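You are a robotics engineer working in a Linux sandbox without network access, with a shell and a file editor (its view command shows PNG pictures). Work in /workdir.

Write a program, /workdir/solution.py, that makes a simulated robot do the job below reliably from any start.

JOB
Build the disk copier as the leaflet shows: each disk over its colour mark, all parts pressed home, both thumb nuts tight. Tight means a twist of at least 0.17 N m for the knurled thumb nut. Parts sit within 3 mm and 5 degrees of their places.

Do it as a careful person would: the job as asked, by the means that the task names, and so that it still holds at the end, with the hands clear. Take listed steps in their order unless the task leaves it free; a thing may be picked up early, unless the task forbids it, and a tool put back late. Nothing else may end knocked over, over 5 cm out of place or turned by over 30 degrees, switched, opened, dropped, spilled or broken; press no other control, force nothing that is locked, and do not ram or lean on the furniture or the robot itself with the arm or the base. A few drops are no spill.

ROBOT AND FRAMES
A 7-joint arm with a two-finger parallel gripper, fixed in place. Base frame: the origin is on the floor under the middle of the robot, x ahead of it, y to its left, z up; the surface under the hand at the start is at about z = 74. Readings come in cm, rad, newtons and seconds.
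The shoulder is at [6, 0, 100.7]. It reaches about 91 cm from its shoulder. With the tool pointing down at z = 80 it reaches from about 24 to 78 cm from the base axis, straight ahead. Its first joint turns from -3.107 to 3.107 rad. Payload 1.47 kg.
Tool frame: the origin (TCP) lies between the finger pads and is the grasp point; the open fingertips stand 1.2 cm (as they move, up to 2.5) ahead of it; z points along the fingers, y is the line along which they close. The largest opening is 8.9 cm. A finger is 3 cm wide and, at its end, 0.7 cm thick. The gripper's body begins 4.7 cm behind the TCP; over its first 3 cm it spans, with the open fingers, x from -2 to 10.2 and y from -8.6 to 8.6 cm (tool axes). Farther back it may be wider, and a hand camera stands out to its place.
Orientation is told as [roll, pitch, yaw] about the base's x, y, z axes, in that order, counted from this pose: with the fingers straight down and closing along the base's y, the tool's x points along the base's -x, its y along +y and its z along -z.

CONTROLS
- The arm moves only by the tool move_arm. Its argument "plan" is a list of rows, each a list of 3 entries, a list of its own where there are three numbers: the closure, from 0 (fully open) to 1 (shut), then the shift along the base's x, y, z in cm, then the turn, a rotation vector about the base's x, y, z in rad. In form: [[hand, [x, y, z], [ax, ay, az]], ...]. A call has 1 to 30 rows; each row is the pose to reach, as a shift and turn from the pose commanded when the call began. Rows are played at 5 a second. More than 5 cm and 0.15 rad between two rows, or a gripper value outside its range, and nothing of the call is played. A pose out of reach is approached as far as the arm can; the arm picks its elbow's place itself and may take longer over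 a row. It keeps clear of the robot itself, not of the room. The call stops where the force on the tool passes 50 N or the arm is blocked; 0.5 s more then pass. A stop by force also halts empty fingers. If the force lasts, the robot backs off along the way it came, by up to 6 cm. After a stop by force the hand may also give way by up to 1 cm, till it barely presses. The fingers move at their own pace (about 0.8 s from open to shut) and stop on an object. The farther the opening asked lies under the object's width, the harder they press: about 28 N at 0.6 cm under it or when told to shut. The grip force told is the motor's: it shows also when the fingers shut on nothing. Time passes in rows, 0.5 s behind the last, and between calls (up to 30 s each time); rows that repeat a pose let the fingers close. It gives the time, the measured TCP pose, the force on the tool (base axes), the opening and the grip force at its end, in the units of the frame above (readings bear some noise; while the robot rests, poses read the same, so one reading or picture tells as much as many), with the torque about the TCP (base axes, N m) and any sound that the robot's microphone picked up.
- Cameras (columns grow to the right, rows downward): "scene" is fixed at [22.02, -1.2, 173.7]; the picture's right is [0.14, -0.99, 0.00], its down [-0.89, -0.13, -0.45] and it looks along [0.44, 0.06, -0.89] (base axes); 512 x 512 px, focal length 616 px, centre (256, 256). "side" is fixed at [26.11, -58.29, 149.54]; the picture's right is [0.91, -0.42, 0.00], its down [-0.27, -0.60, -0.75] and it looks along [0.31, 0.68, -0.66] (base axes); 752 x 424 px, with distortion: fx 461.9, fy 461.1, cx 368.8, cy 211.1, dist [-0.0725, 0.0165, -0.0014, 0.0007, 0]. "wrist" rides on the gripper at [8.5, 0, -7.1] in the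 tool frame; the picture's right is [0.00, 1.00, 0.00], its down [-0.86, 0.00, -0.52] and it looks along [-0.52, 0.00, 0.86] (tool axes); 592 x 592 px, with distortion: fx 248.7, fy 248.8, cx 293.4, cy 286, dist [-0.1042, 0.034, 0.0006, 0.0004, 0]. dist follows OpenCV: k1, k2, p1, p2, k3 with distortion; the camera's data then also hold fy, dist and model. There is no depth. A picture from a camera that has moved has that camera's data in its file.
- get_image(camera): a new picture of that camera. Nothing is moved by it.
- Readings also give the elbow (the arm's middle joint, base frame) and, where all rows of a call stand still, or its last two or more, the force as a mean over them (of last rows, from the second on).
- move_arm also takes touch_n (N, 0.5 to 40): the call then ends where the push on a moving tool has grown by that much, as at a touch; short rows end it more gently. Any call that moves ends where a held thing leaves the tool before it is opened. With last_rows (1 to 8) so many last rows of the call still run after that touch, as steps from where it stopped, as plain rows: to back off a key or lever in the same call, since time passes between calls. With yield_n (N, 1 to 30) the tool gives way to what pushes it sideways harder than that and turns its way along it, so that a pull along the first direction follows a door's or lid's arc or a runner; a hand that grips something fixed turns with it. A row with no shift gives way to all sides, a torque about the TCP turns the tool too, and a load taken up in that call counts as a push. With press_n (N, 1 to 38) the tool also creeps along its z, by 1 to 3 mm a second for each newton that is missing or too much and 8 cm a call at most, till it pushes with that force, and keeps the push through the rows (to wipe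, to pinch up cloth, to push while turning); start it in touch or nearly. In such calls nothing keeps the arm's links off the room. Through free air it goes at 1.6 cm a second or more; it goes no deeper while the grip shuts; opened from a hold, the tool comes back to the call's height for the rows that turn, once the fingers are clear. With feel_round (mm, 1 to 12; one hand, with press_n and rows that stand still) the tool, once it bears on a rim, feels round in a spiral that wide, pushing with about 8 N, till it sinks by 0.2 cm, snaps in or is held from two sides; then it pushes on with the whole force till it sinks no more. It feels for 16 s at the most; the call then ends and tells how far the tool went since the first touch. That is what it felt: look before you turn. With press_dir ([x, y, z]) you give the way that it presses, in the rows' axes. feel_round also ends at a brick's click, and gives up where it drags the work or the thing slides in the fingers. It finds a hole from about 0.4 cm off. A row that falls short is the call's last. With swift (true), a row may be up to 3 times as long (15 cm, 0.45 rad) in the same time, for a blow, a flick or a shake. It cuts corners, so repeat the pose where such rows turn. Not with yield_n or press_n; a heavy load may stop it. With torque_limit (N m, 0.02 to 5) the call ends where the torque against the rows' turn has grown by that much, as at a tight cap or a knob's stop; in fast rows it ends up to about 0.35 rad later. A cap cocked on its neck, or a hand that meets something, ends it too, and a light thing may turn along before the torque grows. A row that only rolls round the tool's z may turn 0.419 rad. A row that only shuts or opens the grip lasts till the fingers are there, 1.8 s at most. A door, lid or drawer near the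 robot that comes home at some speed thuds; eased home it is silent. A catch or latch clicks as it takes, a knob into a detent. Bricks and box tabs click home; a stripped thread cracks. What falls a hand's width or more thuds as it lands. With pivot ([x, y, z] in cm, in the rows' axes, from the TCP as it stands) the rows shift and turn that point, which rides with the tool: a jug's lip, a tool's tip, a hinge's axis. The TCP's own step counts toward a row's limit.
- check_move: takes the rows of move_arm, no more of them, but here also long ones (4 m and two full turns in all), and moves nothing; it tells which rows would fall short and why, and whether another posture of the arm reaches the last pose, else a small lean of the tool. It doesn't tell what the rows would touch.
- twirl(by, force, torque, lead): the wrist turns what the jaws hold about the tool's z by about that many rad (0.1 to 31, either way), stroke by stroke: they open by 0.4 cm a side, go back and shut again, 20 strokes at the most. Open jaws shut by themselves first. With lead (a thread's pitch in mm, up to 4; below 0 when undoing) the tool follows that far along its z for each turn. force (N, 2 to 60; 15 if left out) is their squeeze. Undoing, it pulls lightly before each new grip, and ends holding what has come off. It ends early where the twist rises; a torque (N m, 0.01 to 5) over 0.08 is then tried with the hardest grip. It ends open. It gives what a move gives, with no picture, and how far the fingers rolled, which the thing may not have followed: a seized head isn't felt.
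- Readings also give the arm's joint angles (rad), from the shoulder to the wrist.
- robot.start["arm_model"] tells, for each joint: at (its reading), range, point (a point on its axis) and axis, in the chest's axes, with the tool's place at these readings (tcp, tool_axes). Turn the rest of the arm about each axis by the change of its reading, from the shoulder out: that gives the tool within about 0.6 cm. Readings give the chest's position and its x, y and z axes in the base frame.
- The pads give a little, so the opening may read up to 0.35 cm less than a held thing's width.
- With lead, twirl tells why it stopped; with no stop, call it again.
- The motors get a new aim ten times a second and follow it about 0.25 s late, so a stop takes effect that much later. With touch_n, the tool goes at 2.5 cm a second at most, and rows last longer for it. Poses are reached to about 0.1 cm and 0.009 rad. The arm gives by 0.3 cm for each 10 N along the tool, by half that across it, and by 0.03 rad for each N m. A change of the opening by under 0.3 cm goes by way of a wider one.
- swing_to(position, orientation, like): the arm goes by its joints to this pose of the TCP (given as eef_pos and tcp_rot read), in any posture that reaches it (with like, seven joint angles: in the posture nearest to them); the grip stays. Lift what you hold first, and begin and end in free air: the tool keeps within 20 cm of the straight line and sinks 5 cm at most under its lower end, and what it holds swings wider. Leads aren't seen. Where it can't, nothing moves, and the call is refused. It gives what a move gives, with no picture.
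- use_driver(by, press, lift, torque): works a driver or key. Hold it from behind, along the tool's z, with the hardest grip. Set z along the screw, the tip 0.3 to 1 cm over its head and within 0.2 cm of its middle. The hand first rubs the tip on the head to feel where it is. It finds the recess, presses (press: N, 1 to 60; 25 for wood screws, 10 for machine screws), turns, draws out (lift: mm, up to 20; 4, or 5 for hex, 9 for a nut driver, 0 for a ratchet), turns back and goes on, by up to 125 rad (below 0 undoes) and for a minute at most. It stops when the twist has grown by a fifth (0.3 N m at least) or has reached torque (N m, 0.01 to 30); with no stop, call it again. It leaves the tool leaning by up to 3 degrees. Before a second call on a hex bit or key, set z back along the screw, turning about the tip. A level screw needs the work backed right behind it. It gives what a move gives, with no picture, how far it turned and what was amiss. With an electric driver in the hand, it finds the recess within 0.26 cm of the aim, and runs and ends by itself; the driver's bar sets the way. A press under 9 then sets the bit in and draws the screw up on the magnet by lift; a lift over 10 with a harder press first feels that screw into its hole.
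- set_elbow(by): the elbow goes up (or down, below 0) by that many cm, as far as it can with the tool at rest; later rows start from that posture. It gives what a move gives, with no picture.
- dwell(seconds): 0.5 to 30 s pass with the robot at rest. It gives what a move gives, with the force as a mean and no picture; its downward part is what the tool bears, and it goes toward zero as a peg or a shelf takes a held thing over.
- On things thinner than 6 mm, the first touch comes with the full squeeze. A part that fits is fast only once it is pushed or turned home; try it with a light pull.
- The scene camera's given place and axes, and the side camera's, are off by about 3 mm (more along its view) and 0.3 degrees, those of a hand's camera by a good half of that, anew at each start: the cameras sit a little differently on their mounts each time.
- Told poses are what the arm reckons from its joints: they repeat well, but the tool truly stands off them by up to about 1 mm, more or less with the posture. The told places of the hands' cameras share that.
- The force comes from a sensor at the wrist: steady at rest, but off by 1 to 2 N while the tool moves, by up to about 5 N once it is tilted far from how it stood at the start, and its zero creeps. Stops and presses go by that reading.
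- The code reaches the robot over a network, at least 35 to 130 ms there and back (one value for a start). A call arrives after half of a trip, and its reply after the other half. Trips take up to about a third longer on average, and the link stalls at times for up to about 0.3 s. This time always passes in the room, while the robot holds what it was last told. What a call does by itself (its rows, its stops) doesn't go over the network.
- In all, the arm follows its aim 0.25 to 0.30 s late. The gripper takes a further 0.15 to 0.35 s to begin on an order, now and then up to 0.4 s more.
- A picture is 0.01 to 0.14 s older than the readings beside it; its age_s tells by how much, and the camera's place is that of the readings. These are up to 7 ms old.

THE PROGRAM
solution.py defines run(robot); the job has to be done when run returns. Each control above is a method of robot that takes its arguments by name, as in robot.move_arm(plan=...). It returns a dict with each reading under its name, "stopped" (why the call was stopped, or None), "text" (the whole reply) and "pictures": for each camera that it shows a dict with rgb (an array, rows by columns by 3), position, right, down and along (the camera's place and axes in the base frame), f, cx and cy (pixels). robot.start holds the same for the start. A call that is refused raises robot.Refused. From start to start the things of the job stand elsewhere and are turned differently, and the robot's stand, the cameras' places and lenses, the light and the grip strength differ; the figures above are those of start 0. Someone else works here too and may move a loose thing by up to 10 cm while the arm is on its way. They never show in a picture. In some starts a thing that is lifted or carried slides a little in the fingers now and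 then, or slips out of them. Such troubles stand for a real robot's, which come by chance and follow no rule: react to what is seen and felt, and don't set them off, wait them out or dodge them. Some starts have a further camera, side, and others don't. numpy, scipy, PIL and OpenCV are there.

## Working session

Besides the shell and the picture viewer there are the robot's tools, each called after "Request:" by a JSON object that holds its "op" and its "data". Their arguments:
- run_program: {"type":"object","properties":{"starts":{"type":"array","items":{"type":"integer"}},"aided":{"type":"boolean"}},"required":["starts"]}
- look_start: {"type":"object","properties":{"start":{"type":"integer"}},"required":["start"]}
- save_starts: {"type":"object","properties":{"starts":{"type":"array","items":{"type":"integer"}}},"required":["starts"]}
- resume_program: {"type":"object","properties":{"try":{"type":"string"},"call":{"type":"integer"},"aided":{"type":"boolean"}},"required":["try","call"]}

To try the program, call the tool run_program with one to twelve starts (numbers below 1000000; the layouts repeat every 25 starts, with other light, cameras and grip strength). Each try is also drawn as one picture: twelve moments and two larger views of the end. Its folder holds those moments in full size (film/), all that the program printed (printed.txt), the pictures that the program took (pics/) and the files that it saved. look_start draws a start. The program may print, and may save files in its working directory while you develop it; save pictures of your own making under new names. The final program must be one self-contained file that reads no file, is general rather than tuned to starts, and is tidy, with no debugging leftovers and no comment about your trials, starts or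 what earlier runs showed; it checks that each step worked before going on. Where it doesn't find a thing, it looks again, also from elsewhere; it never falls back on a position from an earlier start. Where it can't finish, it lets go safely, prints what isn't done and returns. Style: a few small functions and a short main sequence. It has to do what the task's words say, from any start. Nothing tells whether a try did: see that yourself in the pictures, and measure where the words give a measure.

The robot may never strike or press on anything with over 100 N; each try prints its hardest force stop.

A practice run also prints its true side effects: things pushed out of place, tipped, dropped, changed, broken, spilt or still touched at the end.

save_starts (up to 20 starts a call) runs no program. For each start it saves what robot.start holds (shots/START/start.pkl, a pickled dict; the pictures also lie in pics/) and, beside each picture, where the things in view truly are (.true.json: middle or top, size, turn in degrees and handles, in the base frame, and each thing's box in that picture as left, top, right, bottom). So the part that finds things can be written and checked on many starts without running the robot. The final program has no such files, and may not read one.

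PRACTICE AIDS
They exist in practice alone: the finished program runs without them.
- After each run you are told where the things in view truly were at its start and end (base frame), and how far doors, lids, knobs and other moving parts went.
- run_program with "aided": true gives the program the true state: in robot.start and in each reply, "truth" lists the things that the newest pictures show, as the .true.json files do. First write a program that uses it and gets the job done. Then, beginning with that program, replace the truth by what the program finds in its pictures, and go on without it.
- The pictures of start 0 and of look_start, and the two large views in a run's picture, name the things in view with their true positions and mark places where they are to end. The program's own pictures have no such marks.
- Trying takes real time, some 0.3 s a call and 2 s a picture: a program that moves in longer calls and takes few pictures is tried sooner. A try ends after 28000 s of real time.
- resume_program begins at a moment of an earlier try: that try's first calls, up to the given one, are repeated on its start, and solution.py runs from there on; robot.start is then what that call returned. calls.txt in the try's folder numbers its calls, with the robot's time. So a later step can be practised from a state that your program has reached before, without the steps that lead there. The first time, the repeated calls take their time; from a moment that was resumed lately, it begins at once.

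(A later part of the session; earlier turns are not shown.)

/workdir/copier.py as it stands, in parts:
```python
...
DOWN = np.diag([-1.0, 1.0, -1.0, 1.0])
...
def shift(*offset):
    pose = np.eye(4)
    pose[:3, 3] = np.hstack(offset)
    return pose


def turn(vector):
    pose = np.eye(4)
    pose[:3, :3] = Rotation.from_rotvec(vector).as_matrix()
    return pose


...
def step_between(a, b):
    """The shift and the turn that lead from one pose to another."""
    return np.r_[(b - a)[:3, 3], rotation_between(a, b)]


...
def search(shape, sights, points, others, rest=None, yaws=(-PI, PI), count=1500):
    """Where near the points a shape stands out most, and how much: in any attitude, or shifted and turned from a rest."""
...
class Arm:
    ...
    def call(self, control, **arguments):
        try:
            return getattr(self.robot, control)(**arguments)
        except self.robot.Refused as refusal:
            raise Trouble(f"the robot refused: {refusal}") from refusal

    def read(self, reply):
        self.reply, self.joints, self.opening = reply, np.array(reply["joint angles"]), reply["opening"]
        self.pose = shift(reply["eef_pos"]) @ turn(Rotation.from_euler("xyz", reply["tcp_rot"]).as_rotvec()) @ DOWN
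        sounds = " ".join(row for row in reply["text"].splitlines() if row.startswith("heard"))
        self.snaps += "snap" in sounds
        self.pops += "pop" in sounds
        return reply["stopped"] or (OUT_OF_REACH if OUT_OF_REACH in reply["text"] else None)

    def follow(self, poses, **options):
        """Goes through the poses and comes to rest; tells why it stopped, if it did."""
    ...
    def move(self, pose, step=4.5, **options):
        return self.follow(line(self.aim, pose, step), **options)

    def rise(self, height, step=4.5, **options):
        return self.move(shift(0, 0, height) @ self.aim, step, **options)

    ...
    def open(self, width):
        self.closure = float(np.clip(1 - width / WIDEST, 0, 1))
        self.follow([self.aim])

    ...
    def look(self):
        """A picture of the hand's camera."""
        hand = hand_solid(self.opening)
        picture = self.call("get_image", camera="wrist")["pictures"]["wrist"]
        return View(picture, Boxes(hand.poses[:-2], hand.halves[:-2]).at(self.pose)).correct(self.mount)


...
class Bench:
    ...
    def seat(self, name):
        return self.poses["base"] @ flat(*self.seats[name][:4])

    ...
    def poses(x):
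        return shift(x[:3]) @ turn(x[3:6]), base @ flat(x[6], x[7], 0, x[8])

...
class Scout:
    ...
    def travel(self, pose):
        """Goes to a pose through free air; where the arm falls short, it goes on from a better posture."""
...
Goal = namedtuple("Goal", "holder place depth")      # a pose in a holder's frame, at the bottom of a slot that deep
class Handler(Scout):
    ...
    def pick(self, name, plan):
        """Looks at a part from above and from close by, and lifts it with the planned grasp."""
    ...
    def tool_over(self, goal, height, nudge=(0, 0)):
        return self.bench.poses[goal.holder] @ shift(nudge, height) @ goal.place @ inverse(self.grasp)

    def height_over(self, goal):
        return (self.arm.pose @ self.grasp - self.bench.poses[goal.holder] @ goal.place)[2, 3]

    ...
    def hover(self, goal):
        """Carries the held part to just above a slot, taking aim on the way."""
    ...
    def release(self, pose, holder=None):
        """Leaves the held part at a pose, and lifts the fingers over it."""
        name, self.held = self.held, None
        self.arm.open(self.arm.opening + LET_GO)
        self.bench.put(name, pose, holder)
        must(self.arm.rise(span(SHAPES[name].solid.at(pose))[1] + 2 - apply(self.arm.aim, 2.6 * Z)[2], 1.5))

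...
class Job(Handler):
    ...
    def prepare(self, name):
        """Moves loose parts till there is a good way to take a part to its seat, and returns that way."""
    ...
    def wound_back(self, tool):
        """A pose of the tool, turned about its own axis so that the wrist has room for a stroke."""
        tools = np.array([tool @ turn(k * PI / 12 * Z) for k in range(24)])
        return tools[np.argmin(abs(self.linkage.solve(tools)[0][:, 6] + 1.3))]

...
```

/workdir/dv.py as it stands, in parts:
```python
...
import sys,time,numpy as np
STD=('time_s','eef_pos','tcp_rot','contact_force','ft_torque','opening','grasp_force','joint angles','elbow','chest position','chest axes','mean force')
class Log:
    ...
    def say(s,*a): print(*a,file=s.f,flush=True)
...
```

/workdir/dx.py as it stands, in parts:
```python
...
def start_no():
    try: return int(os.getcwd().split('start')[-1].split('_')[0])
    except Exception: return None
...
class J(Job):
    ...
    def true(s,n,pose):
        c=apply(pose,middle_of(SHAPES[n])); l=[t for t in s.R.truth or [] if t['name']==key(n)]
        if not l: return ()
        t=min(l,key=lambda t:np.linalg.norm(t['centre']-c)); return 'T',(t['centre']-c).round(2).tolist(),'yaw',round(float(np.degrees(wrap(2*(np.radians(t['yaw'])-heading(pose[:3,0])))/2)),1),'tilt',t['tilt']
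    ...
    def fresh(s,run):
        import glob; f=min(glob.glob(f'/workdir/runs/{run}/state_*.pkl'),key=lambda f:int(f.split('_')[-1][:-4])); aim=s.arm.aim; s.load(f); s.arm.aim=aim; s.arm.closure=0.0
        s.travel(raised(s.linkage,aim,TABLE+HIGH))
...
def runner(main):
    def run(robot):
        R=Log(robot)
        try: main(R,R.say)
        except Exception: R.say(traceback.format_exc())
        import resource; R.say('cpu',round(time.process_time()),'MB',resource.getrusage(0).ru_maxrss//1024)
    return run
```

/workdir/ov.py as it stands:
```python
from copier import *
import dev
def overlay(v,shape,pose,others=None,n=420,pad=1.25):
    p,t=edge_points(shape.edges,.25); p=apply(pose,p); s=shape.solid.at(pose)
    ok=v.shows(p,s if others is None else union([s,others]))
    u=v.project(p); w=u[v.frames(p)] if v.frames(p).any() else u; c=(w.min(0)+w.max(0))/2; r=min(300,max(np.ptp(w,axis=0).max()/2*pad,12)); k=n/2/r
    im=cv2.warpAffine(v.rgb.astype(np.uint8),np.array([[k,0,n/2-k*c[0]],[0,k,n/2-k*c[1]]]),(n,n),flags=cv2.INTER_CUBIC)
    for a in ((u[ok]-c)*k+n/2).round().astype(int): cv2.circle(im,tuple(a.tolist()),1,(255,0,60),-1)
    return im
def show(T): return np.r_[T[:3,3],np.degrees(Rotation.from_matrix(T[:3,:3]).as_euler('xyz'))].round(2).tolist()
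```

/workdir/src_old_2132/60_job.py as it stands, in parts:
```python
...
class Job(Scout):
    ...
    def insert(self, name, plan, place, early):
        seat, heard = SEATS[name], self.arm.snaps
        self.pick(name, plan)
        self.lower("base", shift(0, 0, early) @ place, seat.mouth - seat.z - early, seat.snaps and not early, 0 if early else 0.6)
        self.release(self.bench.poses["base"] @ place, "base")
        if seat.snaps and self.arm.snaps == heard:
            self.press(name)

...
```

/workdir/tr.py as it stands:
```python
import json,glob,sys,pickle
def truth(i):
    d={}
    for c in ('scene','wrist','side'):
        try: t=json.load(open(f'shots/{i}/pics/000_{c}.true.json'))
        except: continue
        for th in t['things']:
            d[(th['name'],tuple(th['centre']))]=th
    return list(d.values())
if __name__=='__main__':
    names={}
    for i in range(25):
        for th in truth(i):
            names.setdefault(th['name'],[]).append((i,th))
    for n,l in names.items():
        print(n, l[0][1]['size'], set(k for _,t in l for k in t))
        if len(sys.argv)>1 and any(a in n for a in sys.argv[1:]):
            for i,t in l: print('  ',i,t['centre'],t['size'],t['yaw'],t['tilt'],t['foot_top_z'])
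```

```bash
cd /workdir && for r in runs/029_start*; do echo $r; grep -B2 " twirl " $r/log.txt | grep "twirl\|swing" | sed -e "s/{'by': \([0-9.]\{4\}\)[^}]*}/\1/" -e 's/F \[[^]]*\] M \[[^]]*\]//' | cut -c1-250; done
```

```text
runs/029_start605
  #546 swing_to {} t 1200.4 [54.41, 0.01, 95.36]  o 3.19 0.0 J [0.035, 0.059, -0.035, 2.011, -0.003, 1.07, -1.316]
  #548 twirl 25.1 t 1266.8 [54.43, -0.07, 92.04]  o 3.56 0.0 J [0.133, 0.101, -0.14, 2.061, 0.024, 0.984, 2.684] fingers rolled: 19.722 strokes: 7
  #554 swing_to {} t 1280.1 [54.45, -0.09, 95.2]  o 3.25 0.2 J [0.047, 0.065, -0.047, 2.011, 0.0, 1.068, -1.323]
  #556 twirl 12.5 t 1323.7 [54.4, -0.14, 91.9]  o 3.44 0.1 J [0.117, 0.101, -0.124, 2.065, 0.016, 0.981, 1.803] fingers rolled: 12.566 strokes: 5
  #562 swing_to {} t 1336.2 [54.41, -0.05, 95.17]  o 3.25 0.0 J [0.052, 0.063, -0.052, 2.014, -0.002, 1.065, -1.316]
  #564 twirl 12.5 t 1355.8 [54.41, -0.09, 92.06]  o 3.44 0.0 J [0.136, 0.099, -0.141, 2.061, 0.016, 0.984, 1.204] fingers rolled: 3.421 strokes: 3 stopped: the twist at the wrist rose to the torque asked for
  #565 twirl {'by': 2.0, 'lead': 0.8, 'torque': 0.3} t 1367.6 [54.41, -0.13, 92.06]  o 3.44 0.0 J [0.138, 0.098, -0.145, 2.063, 0.017, 0.983, 1.293] fingers rolled: 0.017 strokes: 2 stopped: the twist at the wrist rose to the torque asked for
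  #593 swing_to {} t 1414.8 [54.62, -24.0, 95.42]  o 3.25 0.1 J [-0.435, 0.25, -0.024, 1.766, 0.003, 1.124, -1.26]
  #595 twirl 25.1 t 1480.4 [54.58, -24.09, 92.08]  o 3.56 0.0 J [0.079, 0.344, -0.611, 1.801, 0.227, 1.077, 3.056] fingers rolled: 20.246 strokes: 7
  #601 swing_to {} t 1495.2 [54.7, -24.0, 95.22]  o 3.25 0.0 J [-0.454, 0.253, -0.003, 1.766, -0.002, 1.121, -1.255]
  #603 twirl 12.5 t 1538.5 [54.6, -24.09, 92.0]  o 3.56 0.0 J [-0.094, 0.305, -0.407, 1.819, 0.133, 1.045, 1.717] fingers rolled: 12.566 strokes: 5
  #609 swing_to {} t 1551.0 [54.68, -24.0, 95.26]  o 3.16 0.0 J [-0.429, 0.25, -0.031, 1.77, 0.009, 1.115, -1.269]
  #611 twirl 12.5 t 1577.8 [54.64, -24.16, 92.2]  o 3.64 0.0 J [-0.232, 0.286, -0.253, 1.82, 0.079, 1.038, 0.545] fingers rolled: 2.793 strokes: 4 stopped: the twist at the wrist rose to the torque asked for
  #612 twirl {'by': 2.0, 'lead': 0.8, 'torque': 0.3} t 1589.9 [54.64, -24.19, 92.2]  o 3.44 0.1 J [-0.22, 0.288, -0.267, 1.82, 0.082, 1.038, 0.656] fingers rolled: 0.017 strokes: 2 stopped: the twist at the wrist rose to the torque asked for
runs/029_start606
  #587 swing_to {} t 1322.8 [15.18, -51.25, 95.41]  o 3.16 0.0 J [-1.365, 0.182, -0.031, 1.855, 0.009, 1.108, -1.405]
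  #589 twirl 25.1 t 1388.6 [15.1, -51.32, 92.16]  o 3.56 0.0 J [-0.55, 0.346, -0.944, 1.897, 0.33, 1.065, 2.552] fingers rolled: 19.897 strokes: 7
  #596 swing_to {} t 1404.5 [15.18, -51.31, 95.19]  o 3.21 0.0 J [-1.356, 0.187, -0.042, 1.854, 0.012, 1.107, -1.41]
  #598 twirl 12.5 t 1448.2 [15.12, -51.35, 92.09]  o 3.6 0.0 J [-0.791, 0.269, -0.66, 1.904, 0.192, 1.035, 1.607] fingers rolled: 12.566 strokes: 5
  #605 swing_to {} t 1461.8 [15.14, -51.31, 95.23]  o 3.21 0.1 J [-1.332, 0.183, -0.07, 1.857, 0.017, 1.101, -1.415]
  #607 twirl 12.5 t 1481.8 [15.11, -51.31, 92.2]  o 3.64 0.1 J [-1.005, 0.232, -0.419, 1.909, 0.105, 1.025, 1.194] fingers rolled: 3.089 strokes: 3 stopped: the twist at the wrist rose to the torque asked for
  #608 twirl {'by': 2.0, 'lead': 0.8, 'torque': 0.3} t 1493.7 [15.11, -51.31, 92.2]  o 3.44 0.1 J [-0.99, 0.234, -0.436, 1.908, 0.108, 1.025, 1.272] fingers rolled: 0.017 strokes: 2 stopped: the twist at the wrist rose to the torque asked for
  #699 swing_to {} t 1693.5 [-8.86, -51.45, 95.36]  o 3.16 0.1 J [-1.803, 0.23, -0.054, 1.792, 0.017, 1.121, -1.351]
  #701 twirl 25.1 t 1758.6 [-8.9, -51.54, 92.12]  o 3.64 0.2 J [-0.881, 0.524, -1.152, 1.829, 0.539, 1.136, 2.485] fingers rolled: 19.897 strokes: 7
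  #708 swing_to {} t 1774.7 [-8.8, -51.5, 95.19]  o 3.21 0.1 J [-1.759, 0.236, -0.103, 1.789, 0.028, 1.124, -1.361]
  #710 twirl 12.5 t 1818.6 [-8.85, -51.49, 92.04]  o 3.68 0.1 J [-1.07, 0.394, -0.894, 1.833, 0.353, 1.086, 1.567] fingers rolled: 12.566 strokes: 5
  #717 swing_to {} t 1832.7 [-8.88, -51.43, 95.18]  o 3.16 0.1 J [-1.785, 0.232, -0.075, 1.796, 0.023, 1.117, -1.358]
  #719 twirl 12.5 t 1851.6 [-8.82, -51.47, 92.2]  o 3.64 0.1 J [-1.381, 0.295, -0.522, 1.843, 0.169, 1.049, 1.285] fingers rolled: 3.543 strokes: 3 stopped: the twist at the wrist rose to the torque asked for
  #720 twirl {'by': 2.0, 'lead': 0.8, 'torque': 0.3} t 1875.6 [-8.84, -51.55, 92.16]  o 3.44 0.1 J [-1.141, 0.363, -0.803, 1.831, 0.295, 1.075, 2.175] fingers rolled: 2.007 strokes: 4
runs/029_start609
  #615 swing_to {} t 1413.8 [55.16, 9.61, 95.41]  o 3.16 0.2 J [0.202, 0.115, -0.009, 1.943, 0.002, 1.084, -1.433]
  #617 twirl 25.1 t 1479.9 [55.16, 9.59, 92.18]  o 3.69 0.1 J [0.314, 0.157, -0.133, 1.983, 0.042, 1.016, 2.728] fingers rolled: 19.897 strokes: 7
  #623 swing_to {} t 1494.6 [55.24, 9.6, 95.25]  o 3.2 0.1 J [0.126, 0.117, 0.07, 1.944, -0.009, 1.079, -1.426]
  #625 twirl 12.5 t 1538.2 [55.18, 9.59, 92.02]  o 3.6 0.0 J [0.255, 0.157, -0.065, 1.986, 0.009, 1.009, 1.702] fingers rolled: 12.566 strokes: 5
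  #631 swing_to {} t 1550.5 [55.16, 9.6, 95.2]  o 3.2 0.1 J [0.115, 0.12, 0.08, 1.941, -0.009, 1.086, -1.426]
  #633 twirl 12.5 t 1570.2 [55.12, 9.69, 92.16]  o 3.64 0.1 J [0.264, 0.148, -0.072, 1.995, 0.01, 1.0, 1.243] fingers rolled: 3.089 strokes: 3 stopped: the twist at the wrist rose to the torque asked for
  #634 twirl {'by': 2.0, 'lead': 0.8, 'torque': 0.3} t 1582.7 [55.13, 9.67, 92.16]  o 3.44 0.0 J [0.267, 0.148, -0.075, 1.997, 0.01, 0.998, 1.339] fingers rolled: 0.017 strokes: 2 stopped: the twist at the wrist rose to the torque asked for
  #678 swing_to {} t 1669.4 [56.41, -14.28, 95.37]  o 3.16 0.1 J [-0.248, 0.192, -0.03, 1.843, 0.003, 1.108, -1.384]
  #680 twirl 25.1 t 1734.9 [56.36, -14.33, 92.01]  o 3.56 0.2 J [0.112, 0.243, -0.424, 1.901, 0.12, 1.023, 2.735] fingers rolled: 19.897 strokes: 7
  #686 swing_to {} t 1748.7 [56.44, -14.31, 95.26]  o 3.16 0.1 J [-0.271, 0.192, -0.005, 1.847, 0.002, 1.103, -1.384]
  #688 twirl 12.5 t 1791.7 [56.41, -14.34, 92.04]  o 3.56 0.0 J [0.01, 0.236, -0.309, 1.895, 0.075, 1.026, 1.712] fingers rolled: 12.566 strokes: 5
  #694 swing_to {} t 1804.6 [56.45, -14.32, 95.19]  o 3.16 0.1 J [-0.204, 0.192, -0.079, 1.848, 0.017, 1.1, -1.391]
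  #696 twirl 12.5 t 1824.6 [56.39, -14.32, 92.16]  o 3.64 0.0 J [-0.016, 0.23, -0.281, 1.897, 0.072, 1.025, 1.499] fingers rolled: 3.543 strokes: 3 stopped: the twist at the wrist rose to the torque asked for
  #697 twirl {'by': 2.0, 'lead': 0.8, 'torque': 0.3} t 1837.4 [56.38, -14.35, 92.16]  o 3.44 0.0 J [-0.01, 0.23, -0.286, 1.899, 0.072, 1.025, 1.557] fingers rolled: 0.017 strokes: 2 stopped: the twist at the wrist rose to the torque asked for
runs/029_start611
  #562 swing_to {} t 1286.8 [56.77, 5.62, 95.41]  o 3.15 0.1 J [0.112, 0.145, -0.002, 1.904, 0.003, 1.091, -1.412]
  #564 twirl 25.1 t 1351.8 [56.83, 5.67, 92.17]  o 3.63 0.1 J [0.302, 0.199, -0.204, 1.93, 0.044, 1.037, 2.754] fingers rolled: 19.897 strokes: 7
  #570 swing_to {} t 1365.9 [56.81, 5.65, 95.19]  o 3.15 0.0 J [0.061, 0.154, 0.056, 1.899, -0.014, 1.093, -1.4]
  #572 twirl 12.5 t 1409.8 [56.84, 5.7, 92.19]  o 3.66 0.1 J [0.232, 0.19, -0.124, 1.941, 0.014, 1.021, 1.728] fingers rolled: 12.566 strokes: 5
  #578 swing_to {} t 1422.3 [56.78, 5.63, 95.2]  o 3.18 0.0 J [0.054, 0.154, 0.063, 1.899, -0.016, 1.096, -1.398]
  #580 twirl 12.5 t 1440.7 [56.83, 5.71, 92.18]  o 3.59 0.1 J [0.188, 0.183, -0.082, 1.95, 0.019, 1.012, 0.682] fingers rolled: 2.862 strokes: 3 stopped: the twist at the wrist rose to the torque asked for
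  #581 twirl {'by': 2.0, 'lead': 0.8, 'torque': 0.3} t 1455.7 [56.85, 5.76, 92.15]  o 3.59 0.0 J [0.237, 0.185, -0.133, 1.951, 0.031, 1.009, 1.41] fingers rolled: 1.117 strokes: 2 stopped: the twist at the wrist rose to the torque asked for
  #611 swing_to {} t 1509.8 [32.8, 6.73, 95.36]  o 3.18 0.1 J [0.257, -0.684, -0.009, 2.667, -0.005, 1.159, -1.269]
  #613 twirl 25.1 t 1581.7 [32.85, 6.69, 92.02]  o 3.63 0.1 J [-0.119, -0.689, 0.342, 2.744, 0.248, 1.065, 2.356] fingers rolled: 19.565 strokes: 7
  #620 swing_to {} t 1596.8 [32.81, 6.76, 95.23]  o 3.15 0.2 J [0.262, -0.684, -0.016, 2.674, -0.007, 1.15, -1.274]
  #622 twirl 12.5 t 1643.7 [32.84, 6.73, 91.98]  o 3.55 0.1 J [-0.058, -0.677, 0.284, 2.747, 0.208, 1.054, 1.691] fingers rolled: 12.566 strokes: 5
  #629 swing_to {} t 1657.8 [32.78, 6.75, 95.24]  o 3.18 0.0 J [0.262, -0.682, -0.016, 2.67, -0.007, 1.154, -1.267]
  #631 twirl 12.5 t 1687.0 [32.87, 6.72, 92.21]  o 3.55 0.0 J [0.759, -0.723, -0.48, 2.726, -0.346, 1.107, -1.918] fingers rolled: 2.967 strokes: 4 stopped: the twist at the wrist rose to the torque asked for
  #632 twirl {'by': 2.0, 'lead': 0.8, 'torque': 0.3} t 1698.8 [32.85, 6.73, 92.2]  o 3.44 0.1 J [0.733, -0.717, -0.459, 2.728, -0.326, 1.1, -1.838] fingers rolled: 0.017 strokes: 2 stopped: the twist at the wrist rose to the torque asked for
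runs/029_start615
  #573 swing_to {} t 1216.2 [8.08, -54.34, 95.41]  o 3.16 0.1 J [-1.51, 0.253, -0.028, 1.761, 0.009, 1.124, -1.307]
  #575 twirl 25.1 t 1281.1 [8.03, -54.44, 92.19]  o 3.56 0.0 J [-0.667, 0.489, -1.026, 1.789, 0.469, 1.127, 2.571] fingers rolled: 19.897 strokes: 7
  #582 swing_to {} t 1295.7 [8.11, -54.37, 95.24]  o 3.2 0.2 J [-1.445, 0.257, -0.096, 1.763, 0.026, 1.119, -1.318]
  #584 twirl 12.5 t 1339.4 [7.99, -54.38, 92.07]  o 3.6 0.0 J [-0.857, 0.379, -0.773, 1.81, 0.302, 1.07, 1.634] fingers rolled: 12.566 strokes: 5
  #591 swing_to {} t 1352.8 [8.07, -54.35, 95.21]  o 3.2 0.0 J [-1.484, 0.258, -0.056, 1.759, 0.017, 1.124, -1.314]
  #593 twirl 12.5 t 1372.4 [8.03, -54.38, 92.15]  o 3.64 0.1 J [-1.107, 0.319, -0.48, 1.806, 0.168, 1.058, 1.265] fingers rolled: 3.142 strokes: 3 stopped: the twist at the wrist rose to the torque asked for
  #594 twirl {'by': 2.0, 'lead': 0.8, 'torque': 0.3} t 1384.3 [8.05, -54.38, 92.14]  o 3.48 0.1 J [-1.089, 0.323, -0.499, 1.806, 0.176, 1.058, 1.351] fingers rolled: 0.017 strokes: 2 stopped: the twist at the wrist rose to the torque asked for
  #622 swing_to {} t 1432.6 [7.45, -30.33, 95.34]  o 3.16 0.0 J [-1.463, -0.572, -0.054, 2.601, -0.031, 1.112, -1.26]
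  #624 twirl 25.1 t 1499.5 [7.31, -30.38, 92.1]  o 3.64 0.0 J [-2.471, -0.808, 0.841, 2.63, 0.628, 1.194, 3.063] fingers rolled: 20.595 strokes: 7
  #630 swing_to {} t 1514.3 [7.47, -30.37, 95.18]  o 3.16 0.1 J [-1.452, -0.571, -0.065, 2.602, -0.035, 1.107, -1.257]
  #632 twirl 12.5 t 1557.4 [7.33, -30.39, 92.03]  o 3.56 0.1 J [-1.815, -0.543, 0.269, 2.662, 0.171, 1.016, 1.71] fingers rolled: 12.566 strokes: 5
  #638 swing_to {} t 1569.9 [7.46, -30.38, 95.21]  o 3.16 0.1 J [-1.468, -0.567, -0.052, 2.601, -0.026, 1.108, -1.265]
  #640 twirl 12.5 t 1588.0 [7.32, -30.4, 92.13]  o 3.44 0.0 J [-1.686, -0.538, 0.152, 2.669, 0.091, 1.005, 0.539] fingers rolled: 2.618 strokes: 3 stopped: the twist at the wrist rose to the torque asked for
  #641 twirl {'by': 2.0, 'lead': 0.8, 'torque': 0.3} t 1603.8 [7.36, -30.44, 92.1]  o 3.4 0.0 J [-1.716, -0.536, 0.18, 2.665, 0.108, 1.007, 2.529] fingers rolled: 2.007 strokes: 3
runs/029_start616
  #544 swing_to {} t 1229.4 [38.78, 10.44, 95.27]  o 3.2 0.1 J [0.328, -0.417, -0.017, 2.491, -0.01, 1.063, -1.36]
  #546 twirl 25.1 t 1260.5 [39.0, 10.49, 92.29]  o 2.36 28.0 J [-0.958, -0.892, 1.084, 2.478, 0.796, 1.292, 3.06] fingers rolled: 4.887 strokes: 5 stopped: the arm has no room for the strokes
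runs/029_start617
  #594 swing_to {} t 1338.7 [44.44, -11.99, 95.37]  o 3.24 0.0 J [-0.297, -0.206, -0.007, 2.302, 0.002, 1.047, -1.248]
  #596 twirl 25.1 t 1404.0 [44.43, -11.99, 92.09]  o 3.56 0.1 J [-0.433, -0.173, 0.129, 2.367, 0.021, 0.939, 2.756] fingers rolled: 19.722 strokes: 7
  #602 swing_to {} t 1417.4 [44.4, -11.94, 95.23]  o 3.16 0.1 J [-0.284, -0.209, -0.016, 2.307, -0.005, 1.04, -1.241]
  #604 twirl 12.5 t 1461.6 [44.34, -12.03, 91.98]  o 3.68 0.1 J [-0.391, -0.175, 0.084, 2.374, 0.021, 0.932, 1.878] fingers rolled: 12.566 strokes: 5
  #610 swing_to {} t 1474.1 [44.42, -11.92, 95.24]  o 3.2 0.1 J [-0.297, -0.209, -0.005, 2.307, 0.003, 1.04, -1.248]
  #612 twirl 12.5 t 1493.8 [44.38, -12.02, 92.18]  o 3.64 0.1 J [-0.452, -0.171, 0.145, 2.361, 0.03, 0.951, 1.356] fingers rolled: 3.002 strokes: 3 stopped: the twist at the wrist rose to the torque asked for
  #613 twirl {'by': 2.0, 'lead': 0.8, 'torque': 0.3} t 1505.7 [44.39, -11.99, 92.18]  o 3.44 0.0 J [-0.459, -0.173, 0.152, 2.361, 0.031, 0.949, 1.503] fingers rolled: 0.017 strokes: 2 stopped: the twist at the wrist rose to the torque asked for
  #642 swing_to {} t 1555.1 [52.89, 10.44, 95.4]  o 3.16 0.0 J [0.229, 0.047, -0.012, 2.025, 0.003, 1.07, -1.251]
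  #644 twirl 25.1 t 1620.1 [52.89, 10.39, 92.33]  o 3.68 0.0 J [0.234, 0.084, -0.014, 2.07, -0.007, 0.993, 2.597] fingers rolled: 19.548 strokes: 7
  #650 swing_to {} t 1634.0 [52.88, 10.5, 95.25]  o 3.16 0.0 J [0.169, 0.049, 0.051, 2.028, 0.0, 1.063, -1.25]
  #652 twirl 12.5 t 1677.9 [52.89, 10.34, 92.11]  o 3.56 0.1 J [0.218, 0.08, 0.002, 2.084, -0.007, 0.972, 1.909] fingers rolled: 12.566 strokes: 5
  #658 swing_to {} t 1689.7 [52.84, 10.45, 95.26]  o 3.24 0.1 J [0.173, 0.047, 0.047, 2.028, -0.002, 1.065, -1.25]
  #660 twirl 12.5 t 1709.0 [52.93, 10.4, 92.21]  o 3.44 0.0 J [0.255, 0.086, -0.037, 2.072, 0.003, 0.988, 1.58] fingers rolled: 3.299 strokes: 3 stopped: the twist at the wrist rose to the torque asked for
  #661 twirl {'by': 2.0, 'lead': 0.8, 'torque': 0.3} t 1721.2 [52.92, 10.42, 92.21]  o 3.44 0.0 J [0.257, 0.086, -0.038, 2.073, 0.005, 0.986, 1.677] fingers rolled: 0.017 strokes: 2 stopped: the twist at the wrist rose to the torque asked for
runs/029_start624
  #498 swing_to {} t 1140.1 [57.32, -11.99, 95.39]  o 3.17 0.0 J [-0.182, 0.202, -0.051, 1.829, 0.009, 1.112, -1.201]
  #500 twirl 25.1 t 1205.2 [57.43, -12.02, 92.16]  o 3.64 0.2 J [0.147, 0.264, -0.414, 1.866, 0.122, 1.051, 2.737] fingers rolled: 19.722 strokes: 7
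  #506 swing_to {} t 1218.9 [57.29, -12.0, 95.2]  o 3.24 0.0 J [-0.229, 0.204, -0.002, 1.833, 0.003, 1.11, -1.199]
  #508 twirl 12.5 t 1262.1 [57.38, -11.99, 92.09]  o 3.44 0.0 J [0.058, 0.248, -0.311, 1.88, 0.082, 1.033, 1.894] fingers rolled: 12.566 strokes: 5
  #514 swing_to {} t 1274.8 [57.3, -11.97, 95.18]  o 3.24 0.1 J [-0.166, 0.206, -0.066, 1.829, 0.01, 1.112, -1.206]
  #516 twirl 12.5 t 1294.8 [57.36, -12.0, 92.17]  o 3.44 0.0 J [0.089, 0.246, -0.346, 1.881, 0.089, 1.03, 1.696] fingers rolled: 3.421 strokes: 3 stopped: the twist at the wrist rose to the torque asked for
  #517 twirl {'by': 2.0, 'lead': 0.8, 'torque': 0.3} t 1325.7 [57.31, -12.0, 92.12]  o 3.48 0.1 J [0.183, 0.257, -0.449, 1.881, 0.122, 1.035, 2.686] fingers rolled: 1.99 strokes: 4
  #621 swing_to {} t 1558.4 [59.16, 11.86, 95.4]  o 3.17 0.1 J [0.178, 0.262, 0.045, 1.749, -0.009, 1.133, -1.26]
  #623 twirl 25.1 t 1624.0 [59.25, 11.94, 92.3]  o 3.64 0.0 J [0.564, 0.314, -0.384, 1.792, 0.122, 1.065, 3.065] fingers rolled: 20.246 strokes: 7
  #629 swing_to {} t 1638.4 [59.24, 11.91, 95.2]  o 3.17 0.1 J [0.215, 0.265, 0.007, 1.751, -0.003, 1.127, -1.267]
  #631 twirl 12.5 t 1682.9 [59.3, 11.95, 92.23]  o 3.6 0.1 J [0.492, 0.309, -0.304, 1.791, 0.105, 1.063, 1.719] fingers rolled: 12.566 strokes: 5
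  #637 swing_to {} t 1695.1 [59.2, 11.89, 95.22]  o 3.19 0.1 J [0.199, 0.269, 0.023, 1.744, -0.009, 1.138, -1.258]
  #639 twirl 12.5 t 1714.8 [59.29, 11.86, 92.18]  o 3.64 0.0 J [0.431, 0.302, -0.237, 1.798, 0.08, 1.054, 1.321] fingers rolled: 3.037 strokes: 3 stopped: the twist at the wrist rose to the torque asked for
  #640 twirl {'by': 2.0, 'lead': 0.8, 'torque': 0.3} t 1726.7 [59.27, 11.9, 92.18]  o 3.48 0.0 J [0.44, 0.302, -0.246, 1.798, 0.082, 1.054, 1.426] fingers rolled: 0.017 strokes: 2 stopped: the twist at the wrist rose to the torque asked for
```

```bash
cd /workdir && for r in runs/02[3679]_start*; do echo -n "$r "; sed -n '/STEP boot stick/,/STEP dust/p' $r/log.txt | grep "^lowered" | tail -1 | tr '\n' ' '; sed -n '/STEP boot stick/,/STEP dust/p' $r/log.txt | grep "heard" | sed -e "s/.*{'touch_n': \([0-9]*\).*heard/\1/" | cut -c1-20 | tr '\n' ' '; echo; done
```

```text
runs/023_start326 lowered [0.04, 0.0, -0.05, -0.12, 0.47, -0.02] 12: snap stopped in  
runs/023_start327 lowered [-0.0, -0.02, -0.02, 0.08, -0.18, -0.24] 12: snap 
runs/023_start328 lowered [0.05, -0.08, -0.03, -0.14, 0.13, -0.22] 12: snap 
runs/023_start333 lowered [0.01, -0.01, -0.01, 0.05, -0.37, 0.02] 12: snap 
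runs/023_start335 lowered [-0.01, 0.02, -0.07, 0.02, 0.47, 0.22] 12: snap stopped in  
runs/023_start343 lowered [-0.03, 0.01, -0.03, 0.04, 0.11, -0.05] 12: snap stopped in  
runs/023_start346 lowered [0.01, 0.04, -0.03, 0.04, 0.17, -0.03] 12: snap 
runs/023_start348 lowered [-0.01, 0.01, -0.01, 0.02, 0.16, 0.07] 12: snap 
runs/026_start404 lowered [0.06, 0.02, 0.0, 0.03, -0.14, 0.09] 12: snap stopped in  
runs/026_start407 lowered [-0.0, -0.01, 0.02, -0.09, 0.16, -0.16] 12: snap stopped in  
runs/026_start412 lowered [-0.03, -0.03, 0.0, 0.19, -0.11, 0.0] 12: snap stopped in  
runs/026_start413 lowered [-0.06, -0.02, -0.01, -0.21, -0.15, -0.12] 12: snap 
runs/026_start414 lowered [0.02, 0.07, -0.02, -0.1, -0.04, -0.06] 12: snap 
runs/026_start419 lowered [-0.08, 0.01, 0.0, 0.08, 0.08, -0.16] 12: snap stopped in  
runs/026_start420 lowered [0.03, -0.01, -0.01, -0.22, 0.32, -0.07] 12: snap 
runs/026_start422 lowered [0.09, 0.04, -0.0, -0.1, -0.21, -0.15] 12: snap 
runs/027_start500 lowered [0.05, 0.0, 0.01, 0.15, 0.01, -0.05] 12: snap stopped in  
runs/027_start501 lowered [-0.02, -0.0, 0.01, -0.01, 0.31, -0.05] 12: snap stopped in  
runs/027_start502 lowered [0.0, 0.16, 0.08, 0.05, -0.09, -0.16] 12: snap stopped in  
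runs/027_start504 lowered [-0.02, 0.06, -0.02, 0.27, -0.01, 0.25] 12: snap stopped in  
runs/027_start505 lowered [0.05, 0.0, -0.02, -0.23, 0.27, -0.15] 12: snap 
runs/027_start510 lowered [0.09, 0.03, 0.09, 0.12, 0.11, -0.02] 12: snap stopped in  
runs/027_start520 lowered [0.0, -0.05, 0.03, -0.07, 0.23, 0.32] 12: snap stopped in  
runs/027_start524 lowered [0.1, -0.01, -0.02, 0.03, -0.16, 0.02] 12: snap stopped in  
runs/029_start605 lowered [0.08, -0.02, 0.14, -0.05, -0.2, -0.04] 12: snap stopped in  
runs/029_start606 lowered [-0.01, 0.06, -0.03, 0.24, 0.07, 0.08] 12: snap 
runs/029_start609 lowered [0.0, -0.04, -0.06, 0.02, 0.33, 0.34] 12: snap 
runs/029_start611 lowered [0.05, 0.03, 0.07, -0.13, -0.01, -0.04] 12: snap stopped in  
runs/029_start615 lowered [0.02, 0.08, -0.02, -0.04, -0.03, 0.04] 12: snap 
runs/029_start616 lowered [0.02, 0.04, -0.02, -0.02, 0.07, -0.29] 12: snap stopped in  
runs/029_start617 lowered [-0.03, -0.03, -0.03, 0.27, 0.34, 0.19] 12: snap 
runs/029_start624 lowered [-0.06, 0.02, -0.03, -0.05, -0.21, -0.11] 12: snap 
```

```bash
cd /workdir && python - <<'E'
import glob,re,collections,numpy as np
D=collections.defaultdict(list)
for r in sorted(glob.glob('runs/02[3679]_start*')):
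    cur=None; last=None; tn=None
    for l in open(r+'/log.txt'):
        if l.startswith('STEP'):
            if cur and last: D[cur].append((last,tn,r[-3:]))
            cur=l[5:].split(' call')[0]; last=None; tn=None
        if 'heard: snap' in l: 
            m=re.search(r"touch_n': (\d+)",l); tn=m and m.group(1)
        if l.startswith('lowered'): last=eval(l[8:])
for n,v in D.items():
    z=np.array([x[0][2] for x in v]); xy=np.array([np.hypot(*x[0][:2]) for x in v])
    print(n,'z',np.percentile(z,[0,10,50,90,100]).round(2),'xy',np.percentile(xy,[50,90,100]).round(2),collections.Counter(x[1] for x in v),[(x[2],x[0][2]) for x in v if abs(x[0][2])>0.12])
E
```

```text
power module z [-0.05  0.    0.02  0.04  0.05] xy [0.05 0.1  0.15] Counter({'4': 29, '12': 3}) []
heat sink z [-0.11 -0.01  0.01  0.04  0.23] xy [0.05 0.09 0.11] Counter({'4': 27, '12': 5}) [('407', 0.23), ('500', 0.17)]
outer memory z [-0.04 -0.01  0.01  0.03  0.07] xy [0.06 0.1  0.13] Counter({'4': 30, '12': 2}) []
inner memory z [-0.04 -0.02  0.    0.03  0.05] xy [0.05 0.09 0.13] Counter({'4': 32}) []
fan z [-0.2  -0.06 -0.03 -0.01  0.01] xy [0.04 0.07 0.08] Counter({None: 32}) [('413', -0.2)]
boot stick z [-0.07 -0.03 -0.02  0.07  0.14] xy [0.05 0.09 0.16] Counter({'12': 32}) [('605', 0.14)]
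dust filter z [-0.65 -0.05 -0.02  0.03  0.08] xy [0.05 0.09 0.1 ] Counter({None: 32}) [('333', -0.16), ('407', -0.28), ('502', -0.65)]
back wall z [-0.13 -0.12 -0.1  -0.08 -0.04] xy [0.05 0.09 0.09] Counter({None: 31}) [('333', -0.13), ('346', -0.13)]
front wall z [-0.14 -0.12 -0.1  -0.08  0.15] xy [0.05 0.09 0.15] Counter({None: 30}) [('413', -0.13), ('420', -0.13), ('422', -0.14), ('605', 0.15)]
red disk z [-0.04 -0.02  0.02  0.11  0.14] xy [0.05 0.09 0.15] Counter({'12': 30}) [('327', 0.14), ('616', 0.13)]
orange disk z [-0.06 -0.05 -0.    0.05  0.08] xy [0.03 0.05 0.06] Counter({'4': 29, '12': 1}) []
yellow disk z [-0.04 -0.02  0.    0.03  0.51] xy [0.07 0.09 0.14] Counter({'12': 30}) [('420', 0.51)]
green disk z [-0.02 -0.01  0.01  0.04  0.04] xy [0.06 0.1  0.17] Counter({'12': 30}) []
blue disk z [-0.07 -0.02  0.    0.03  0.04] xy [0.07 0.09 0.1 ] Counter({'12': 30}) []
white disk z [-0.05 -0.01 -0.    0.03  0.06] xy [0.07 0.11 0.13] Counter({'12': 30}) []
top bar z [-0.08 -0.02  0.01  0.05  0.06] xy [0.05 0.09 0.22] Counter({None: 30}) []
```

```bash
cd /workdir && for r in 029_start606 029_start609 029_start611 027_start510 027_start502; do sed -n '/STEP boot stick/,/STEP dust/p' runs/$r/log.txt | grep -B3 "^lowered" | cut -c1-220; done
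```

```text
  #325 move_arm {'touch_n': 6, 'n': 3, 'd': [0.01, -0.0, 0.0]} t 790.6 [13.37, -47.91, 83.45] F [-0.8, 0.0, 0.5] M [-0.01, -0.08, -0.01] o 1.68 23.9
  #326 move_arm {'touch_n': 4, 'n': 11, 'd': [0.0, 0.0, -2.2]} t 793.0 [13.42, -47.95, 81.88] F [-0.1, -1.2, -0.1] M [-0.01, -0.05, -0.01] o 1.68 24.2 stopped in row 9: touch the 
  #327 move_arm {'touch_n': 12, 'n': 10, 'd': [0.0, 0.0, -1.1]} t 795.7 [13.4, -47.94, 81.35] F [-0.7, 1.5, 9.4] M [0.08, -0.15, 0.01] o 1.68 23.7 heard: snap
lowered [-0.01, 0.06, -0.03, 0.24, 0.07, 0.08]
  #245 move_arm {'touch_n': 6, 'n': 3, 'd': [0.02, 0.01, 0.0]} t 623.3 [51.89, 7.67, 83.49] F [0.1, 0.8, 0.1] M [-0.12, 0.0, -0.01] o 1.68 25.4
  #246 move_arm {'touch_n': 4, 'n': 11, 'd': [-0.0, 0.0, -2.2]} t 625.6 [51.83, 7.69, 81.79] F [0.3, 0.9, -0.6] M [-0.13, -0.06, -0.02] o 1.68 26.4 stopped in row 9: touch the 
  #247 move_arm {'touch_n': 12, 'n': 9, 'd': [0.0, 0.0, -1.03]} t 628.1 [51.86, 7.69, 81.3] F [-4.7, 0.4, 9.0] M [-0.05, 0.17, 0.05] o 1.68 25.3 heard: snap
lowered [0.0, -0.04, -0.06, 0.02, 0.33, 0.34]
  #267 move_arm {'touch_n': 6, 'n': 3, 'd': [-0.06, -0.02, 0.0]} t 671.9 [56.35, 9.55, 83.23] F [-0.8, 0.2, -0.6] M [-0.05, -0.11, 0.03] o 0.81 26.3
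  #268 move_arm {'touch_n': 4, 'n': 11, 'd': [-0.0, 0.0, -2.2]} t 674.3 [56.35, 9.57, 81.66] F [-0.3, 0.2, -1.2] M [-0.03, -0.18, 0.03] o 0.81 25.8 stopped in row 9: touch the 
  #269 move_arm {'touch_n': 12, 'n': 10, 'd': [0.0, 0.0, -1.14]} t 677.0 [56.33, 9.56, 81.19] F [-0.9, 0.0, -0.1] M [-0.06, -0.09, 0.02] o 0.81 26.1 heard: snap stopped in row 10: touch the
lowered [0.05, 0.03, 0.07, -0.13, -0.01, -0.04]
  #394 move_arm {'touch_n': 6, 'n': 3, 'd': [-0.05, 0.03, -0.12]} t 965.9 [33.66, 1.69, 83.37] F [-0.6, -0.3, -0.4] M [0.03, -0.1, 0.01] o 1.68 20.7
  #395 move_arm {'touch_n': 4, 'n': 11, 'd': [-0.0, -0.0, -2.2]} t 968.1 [33.75, 1.67, 81.93] F [-0.1, 0.1, -1.1] M [0.06, -0.15, 0.0] o 1.68 20.4 stopped in row 8: touch the 
  #396 move_arm {'touch_n': 12, 'n': 11, 'd': [0.0, 0.0, -1.29]} t 970.4 [33.77, 1.68, 81.33] F [0.0, 0.5, 0.9] M [0.01, -0.08, 0.01] o 1.68 20.8 heard: snap stopped in row 9: touch the 
lowered [0.09, 0.03, 0.09, 0.12, 0.11, -0.02]
  #291 move_arm {'touch_n': 6, 'n': 3, 'd': [-0.01, -0.0, -0.0]} t 679.9 [54.61, -6.71, 83.17] F [-0.3, 0.3, -0.3] M [-0.05, -0.04, 0.0] o 0.81 27.5
  #292 move_arm {'touch_n': 4, 'n': 11, 'd': [0.0, -0.0, -2.2]} t 682.1 [54.63, -6.59, 81.72] F [0.2, 0.4, -0.5] M [0.05, -0.04, -0.01] o 0.81 27.9 stopped in row 8: touch the 
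  #293 move_arm {'touch_n': 12, 'n': 11, 'd': [0.0, 0.0, -1.25]} t 684.6 [54.63, -6.58, 81.15] F [-0.7, 0.7, 0.1] M [0.02, -0.06, 0.01] o 0.81 28.2 heard: snap stopped in row 10: touch the
lowered [0.0, 0.16, 0.08, 0.05, -0.09, -0.16]
```

```bash
cd /workdir && cat > solution.py <<'E'
import sys; sys.path.insert(0,'/workdir')
from dx import *
def elbow(j,R,say,spots,roll):
    arm=j.arm
    for xy in spots:
        say('SPOT',xy,roll)
        try:
            tool=j.wound_back(shift(*xy,92.3)@DOWN)
            j.travel(shift(0,0,3)@tool); arm.move(tool)
            for k in range(2):
                for sgn in (1,-1):
                    s=arm.follow([arm.aim@turn(sgn*roll*(i+1)/13*Z) for i in range(13)]); say('rolled',sgn,s,arm.joints.round(2),arm.reply['elbow'])
                    if s: break
                if s: break
            if not s:
                s=arm.follow([arm.aim@turn(roll*(i+1)/13*Z) for i in range(13)]); say('rolled',s,arm.joints.round(2),arm.reply['elbow'])
            s=arm.rise(3.5,1.5); say('rise',s)
            p=arm.pose
            r=arm.call('set_elbow',by=20); s=arm.read(r); say('elbow',s,arm.joints.round(2),r['elbow'],step_between(p,arm.pose).round(3),r['text'][:600].replace('\n','|'))
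            s=arm.rise(3.5,1.5); say('rise',s,arm.joints.round(2))
        except Trouble as t: say('TROUBLE',t)
def creep(j,R,say,name):
    arm=j.arm; seat=j.bench.seats[name]
    plan,place,early=j.prepare(name); j.pick(name,plan); goal=Goal('base',place,seat.mouth-seat.z); j.hover(goal)
    arm.move(j.tool_over(goal,0.55)); heard=arm.snaps; after=0
    def tz():
        v=arm.look(); return j.true(name,j.bench.poses['base']@place)
    for k in range(22):
        arm.rise(-0.06); say('creep',round(j.height_over(goal),2),arm.snaps-heard,arm.reply['contact_force'],*(tz() if arm.snaps>heard else ()))
        after+=arm.snaps>heard
        if arm.reply['contact_force'][2]>22 or after>6: break
    j.release(j.bench.poses['base']@place,'base'); say('final',*tz())
def main(R,say):
    j=J(R); n=start_no(); j.fresh(f'029_start{n}')
    if n==605:
        for name in ('boot stick','outer memory'): creep(j,R,say,name)
    if n==624:
        for name in ('heat sink','boot stick'): creep(j,R,say,name)
    if n==609: elbow(j,R,say,[(38.8,10.5),(36,0),(33,7),(42,5)],4.9)
    if n==606: elbow(j,R,say,[(38.8,10.5),(36,0),(33,7),(42,5),(40,-8),(31,0),(25,20)],4.2)
run=runner(main)
E
```

```text
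(no output)
```

Request:
{"op": "run_program", "data": {"starts": [605,624,609,606], "aided": true}}

```text
start 605: the program ran to its end; ended at 115 s after 88 calls; force stops 0; side effects: none; picture: runs/030_start605/film.png
truly, at the start (base frame, cm): disk copier base middle [54.4, -12.1, 81.9], turned -90.0 degrees; ribbed guide wall middle [62.1, 12.0, 78.8], turned -88.0 degrees; ribbed guide wall middle [56.6, 11.9, 78.8], turned -88.0 degrees; square case fan middle [80.9, -44.6, 77.0], turned -124.0 degrees; white dust filter middle [50.8, 11.7, 78.3], turned 2.0 degrees; top bar middle [70.8, -12.1, 75.5], turned -85.0 degrees; copier memory module middle [69.3, -35.0, 76.3], turned -90.0 degrees; copier memory module middle [69.3, -39.0, 76.3], turned -90.0 degrees; gold heat sink middle [45.6, -43.7, 75.2], turned 42.0 degrees; black power module middle [45.3, -23.6, 74.9], turned -63.0 degrees; purple boot stick middle [52.8, -29.6, 77.2], turned -90.0 degrees; red disk caddy middle [70.9, 11.1, 80.1], turned -88.0 degrees; orange disk caddy middle [70.7, 18.3, 80.1], turned -88.0 degrees; yellow disk caddy middle [71.0, 6.3, 80.1], turned -88.0 degrees; green disk caddy middle [70.8, 13.5, 80.1], turned -88.0 degrees; blue disk caddy middle [70.9, 8.7, 80.1], turned -88.0 degrees
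truly, at the end (base frame, cm): disk copier base middle [54.4, -12.1, 81.9], turned -90.0 degrees; ribbed guide wall middle [62.1, 12.0, 78.8], turned -88.0 degrees; ribbed guide wall middle [56.6, 11.9, 78.8], turned -88.0 degrees; square case fan middle [80.9, -44.6, 77.0], turned -124.0 degrees; white dust filter middle [50.8, 11.7, 78.3], turned 2.0 degrees; top bar middle [70.8, -12.1, 75.5], turned -85.0 degrees; copier memory module middle [69.3, -35.1, 76.3], turned -90.0 degrees; copier memory module middle [54.5, -19.6, 78.2], turned -89.0 degrees; gold heat sink middle [45.6, -43.7, 75.2], turned 42.0 degrees; black power module middle [45.3, -23.6, 74.9], turned -63.0 degrees; purple boot stick middle [51.0, -0.8, 78.9], turned -89.0 degrees; red disk caddy middle [70.9, 11.1, 80.1], turned -88.0 degrees; orange disk caddy middle [70.7, 18.3, 80.1], turned -88.0 degrees; yellow disk caddy middle [71.0, 6.3, 80.1], turned -88.0 degrees; green disk caddy middle [70.8, 13.5, 80.1], turned -88.0 degrees; blue disk caddy middle [70.9, 8.7, 80.1], turned -88.0 degrees

start 624: the program ran to its end; ended at 119 s after 89 calls; force stops 0; side effects: none; picture: runs/030_start624/film.png
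truly, at the start (base frame, cm): disk copier base middle [58.4, -0.1, 81.9], turned 85.0 degrees; ribbed guide wall middle [62.5, 22.6, 78.8], turned -90.0 degrees; ribbed guide wall middle [57.0, 22.6, 78.8], turned -90.0 degrees; square case fan middle [40.3, -14.6, 77.0], turned 12.0 degrees; white dust filter middle [51.3, 22.6, 78.3], turned 0.0 degrees; top bar middle [72.1, -1.8, 75.5], turned -88.0 degrees; copier memory module middle [70.1, -26.3, 76.3], turned -92.0 degrees; copier memory module middle [70.0, -30.3, 76.3], turned -92.0 degrees; gold heat sink middle [61.8, -37.4, 75.0], turned 18.0 degrees; black power module middle [46.9, -34.6, 74.9], turned -16.0 degrees; purple boot stick middle [53.8, -20.3, 77.2], turned -92.0 degrees; red disk caddy middle [71.3, 21.4, 80.1], turned -90.0 degrees; orange disk caddy middle [71.3, 28.6, 80.1], turned -90.0 degrees; yellow disk caddy middle [71.3, 16.6, 80.1], turned -90.0 degrees; green disk caddy middle [71.3, 23.8, 80.1], turned -90.0 degrees; blue disk caddy middle [71.3, 19.0, 80.1], turned -90.0 degrees
truly, at the end (base frame, cm): disk copier base middle [58.3, -0.1, 81.9], turned 85.0 degrees; ribbed guide wall middle [62.5, 22.6, 78.8], turned -90.0 degrees; ribbed guide wall middle [57.0, 22.6, 78.8], turned -90.0 degrees; square case fan middle [40.3, -14.6, 77.0], turned 12.0 degrees; white dust filter middle [51.3, 22.6, 78.3], turned 0.0 degrees; top bar middle [72.1, -1.8, 75.5], turned -88.0 degrees; copier memory module middle [70.1, -26.3, 76.3], turned -92.0 degrees; copier memory module middle [70.0, -30.3, 76.3], turned -92.0 degrees; gold heat sink middle [56.3, 9.9, 77.7], turned 85.0 degrees; black power module middle [46.9, -34.6, 74.9], turned -16.0 degrees; purple boot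 stick middle [60.8, -11.6, 78.9], turned 85.0 degrees; red disk caddy middle [71.3, 21.4, 80.1], turned -90.0 degrees; orange disk caddy middle [71.3, 28.6, 80.1], turned -90.0 degrees; yellow disk caddy middle [71.3, 16.6, 80.1], turned -90.0 degrees; green disk caddy middle [71.3, 23.8, 80.1], turned -90.0 degrees; blue disk caddy middle [71.3, 19.0, 80.1], turned -90.0 degrees

start 609: the program ran to its end; ended at 132 s after 49 calls; force stops 0; side effects: none; picture: runs/030_start609/film.png
truly, at the start (base frame, cm): disk copier base middle [55.8, -2.3, 81.9], turned -87.0 degrees; ribbed guide wall middle [62.0, 21.7, 78.8], turned -90.0 degrees; ribbed guide wall middle [56.5, 21.7, 78.8], turned -90.0 degrees; square case fan middle [82.0, -27.5, 77.0], turned 2.0 degrees; white dust filter middle [50.8, 21.6, 78.3], turned 0.0 degrees; top bar middle [69.8, -1.0, 75.5], turned -90.0 degrees; copier memory module middle [69.3, -25.0, 76.3], turned -90.0 degrees; copier memory module middle [69.3, -29.0, 76.3], turned -90.0 degrees; gold heat sink middle [71.5, -35.1, 75.0], turned -87.0 degrees; black power module middle [41.5, -17.6, 74.9], turned -158.0 degrees; purple boot stick middle [52.8, -19.6, 77.2], turned -90.0 degrees; red disk caddy middle [70.8, 20.6, 80.1], turned -90.0 degrees; orange disk caddy middle [70.7, 27.8, 80.1], turned -90.0 degrees; yellow disk caddy middle [70.8, 15.8, 80.1], turned -90.0 degrees; green disk caddy middle [70.8, 23.0, 80.1], turned -90.0 degrees; blue disk caddy middle [70.8, 18.2, 80.1], turned -90.0 degrees
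truly, at the end (base frame, cm): disk copier base middle [55.8, -2.3, 81.9], turned -87.0 degrees; ribbed guide wall middle [62.0, 21.7, 78.8], turned -90.0 degrees; ribbed guide wall middle [56.5, 21.7, 78.8], turned -90.0 degrees; square case fan middle [82.0, -27.5, 77.0], turned 2.0 degrees; white dust filter middle [50.8, 21.6, 78.3], turned 0.0 degrees; top bar middle [69.8, -1.0, 75.5], turned -90.0 degrees; copier memory module middle [69.3, -25.0, 76.3], turned -90.0 degrees; copier memory module middle [69.3, -29.0, 76.3], turned -90.0 degrees; gold heat sink middle [71.5, -35.1, 75.0], turned -87.0 degrees; black power module middle [41.5, -17.6, 74.9], turned -158.0 degrees; purple boot stick middle [52.8, -19.6, 77.2], turned -90.0 degrees; red disk caddy middle [70.8, 20.6, 80.1], turned -90.0 degrees; orange disk caddy middle [70.7, 27.8, 80.1], turned -90.0 degrees; yellow disk caddy middle [70.8, 15.8, 80.1], turned -90.0 degrees; green disk caddy middle [70.8, 23.0, 80.1], turned -90.0 degrees; blue disk caddy middle [70.8, 18.2, 80.1], turned -90.0 degrees

start 606: the program ran to its end; ended at 249 s after 92 calls; force stops 0; side effects: none; picture: runs/030_start606/film.png
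truly, at the start (base frame, cm): disk copier base middle [3.0, -51.5, 81.9], turned -180.0 degrees; ribbed guide wall middle [27.6, -57.5, 78.8], turned -180.0 degrees; ribbed guide wall middle [27.6, -52.0, 78.8], turned -180.0 degrees; square case fan middle [-2.4, -38.9, 77.0], turned -54.0 degrees; white dust filter middle [27.6, -46.3, 78.3], turned -90.0 degrees; top bar middle [3.3, -62.9, 75.5], turned -177.0 degrees; copier memory module middle [-20.1, -64.3, 76.3], turned 180.0 degrees; copier memory module middle [-24.1, -64.3, 76.3], turned 180.0 degrees; gold heat sink middle [3.5, -58.6, 75.2], turned 85.0 degrees; black power module middle [-2.9, -58.8, 75.5], turned -178.0 degrees; purple boot stick middle [-14.6, -47.8, 77.2], turned -180.0 degrees; red disk caddy middle [26.4, -66.3, 80.1], turned -180.0 degrees; orange disk caddy middle [33.6, -66.3, 80.1], turned -180.0 degrees; yellow disk caddy middle [21.6, -66.3, 80.1], turned -180.0 degrees; green disk caddy middle [28.8, -66.3, 80.1], turned -180.0 degrees; blue disk caddy middle [24.0, -66.3, 80.1], turned -180.0 degrees
truly, at the end (base frame, cm): disk copier base middle [3.0, -51.5, 81.9], turned -180.0 degrees; ribbed guide wall middle [27.6, -57.5, 78.8], turned -180.0 degrees; ribbed guide wall middle [27.6, -52.0, 78.8], turned -180.0 degrees; square case fan middle [-2.4, -38.9, 77.0], turned -54.0 degrees; white dust filter middle [27.6, -46.3, 78.3], turned -90.0 degrees; top bar middle [3.3, -62.9, 75.5], turned -177.0 degrees; copier memory module middle [-20.1, -64.3, 76.3], turned 180.0 degrees; copier memory module middle [-24.1, -64.3, 76.3], turned 180.0 degrees; gold heat sink middle [3.5, -58.6, 75.2], turned 85.0 degrees; black power module middle [-2.9, -58.8, 75.5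], turned -178.0 degrees; purple boot stick middle [-14.6, -47.8, 77.2], turned -180.0 degrees; red disk caddy middle [26.4, -66.3, 80.1], turned -180.0 degrees; orange disk caddy middle [33.6, -66.3, 80.1], turned -180.0 degrees; yellow disk caddy middle [21.6, -66.3, 80.1], turned -180.0 degrees; green disk caddy middle [28.8, -66.3, 80.1], turned -180.0 degrees; blue disk caddy middle [24.0, -66.3, 80.1], turned -180.0 degrees
```

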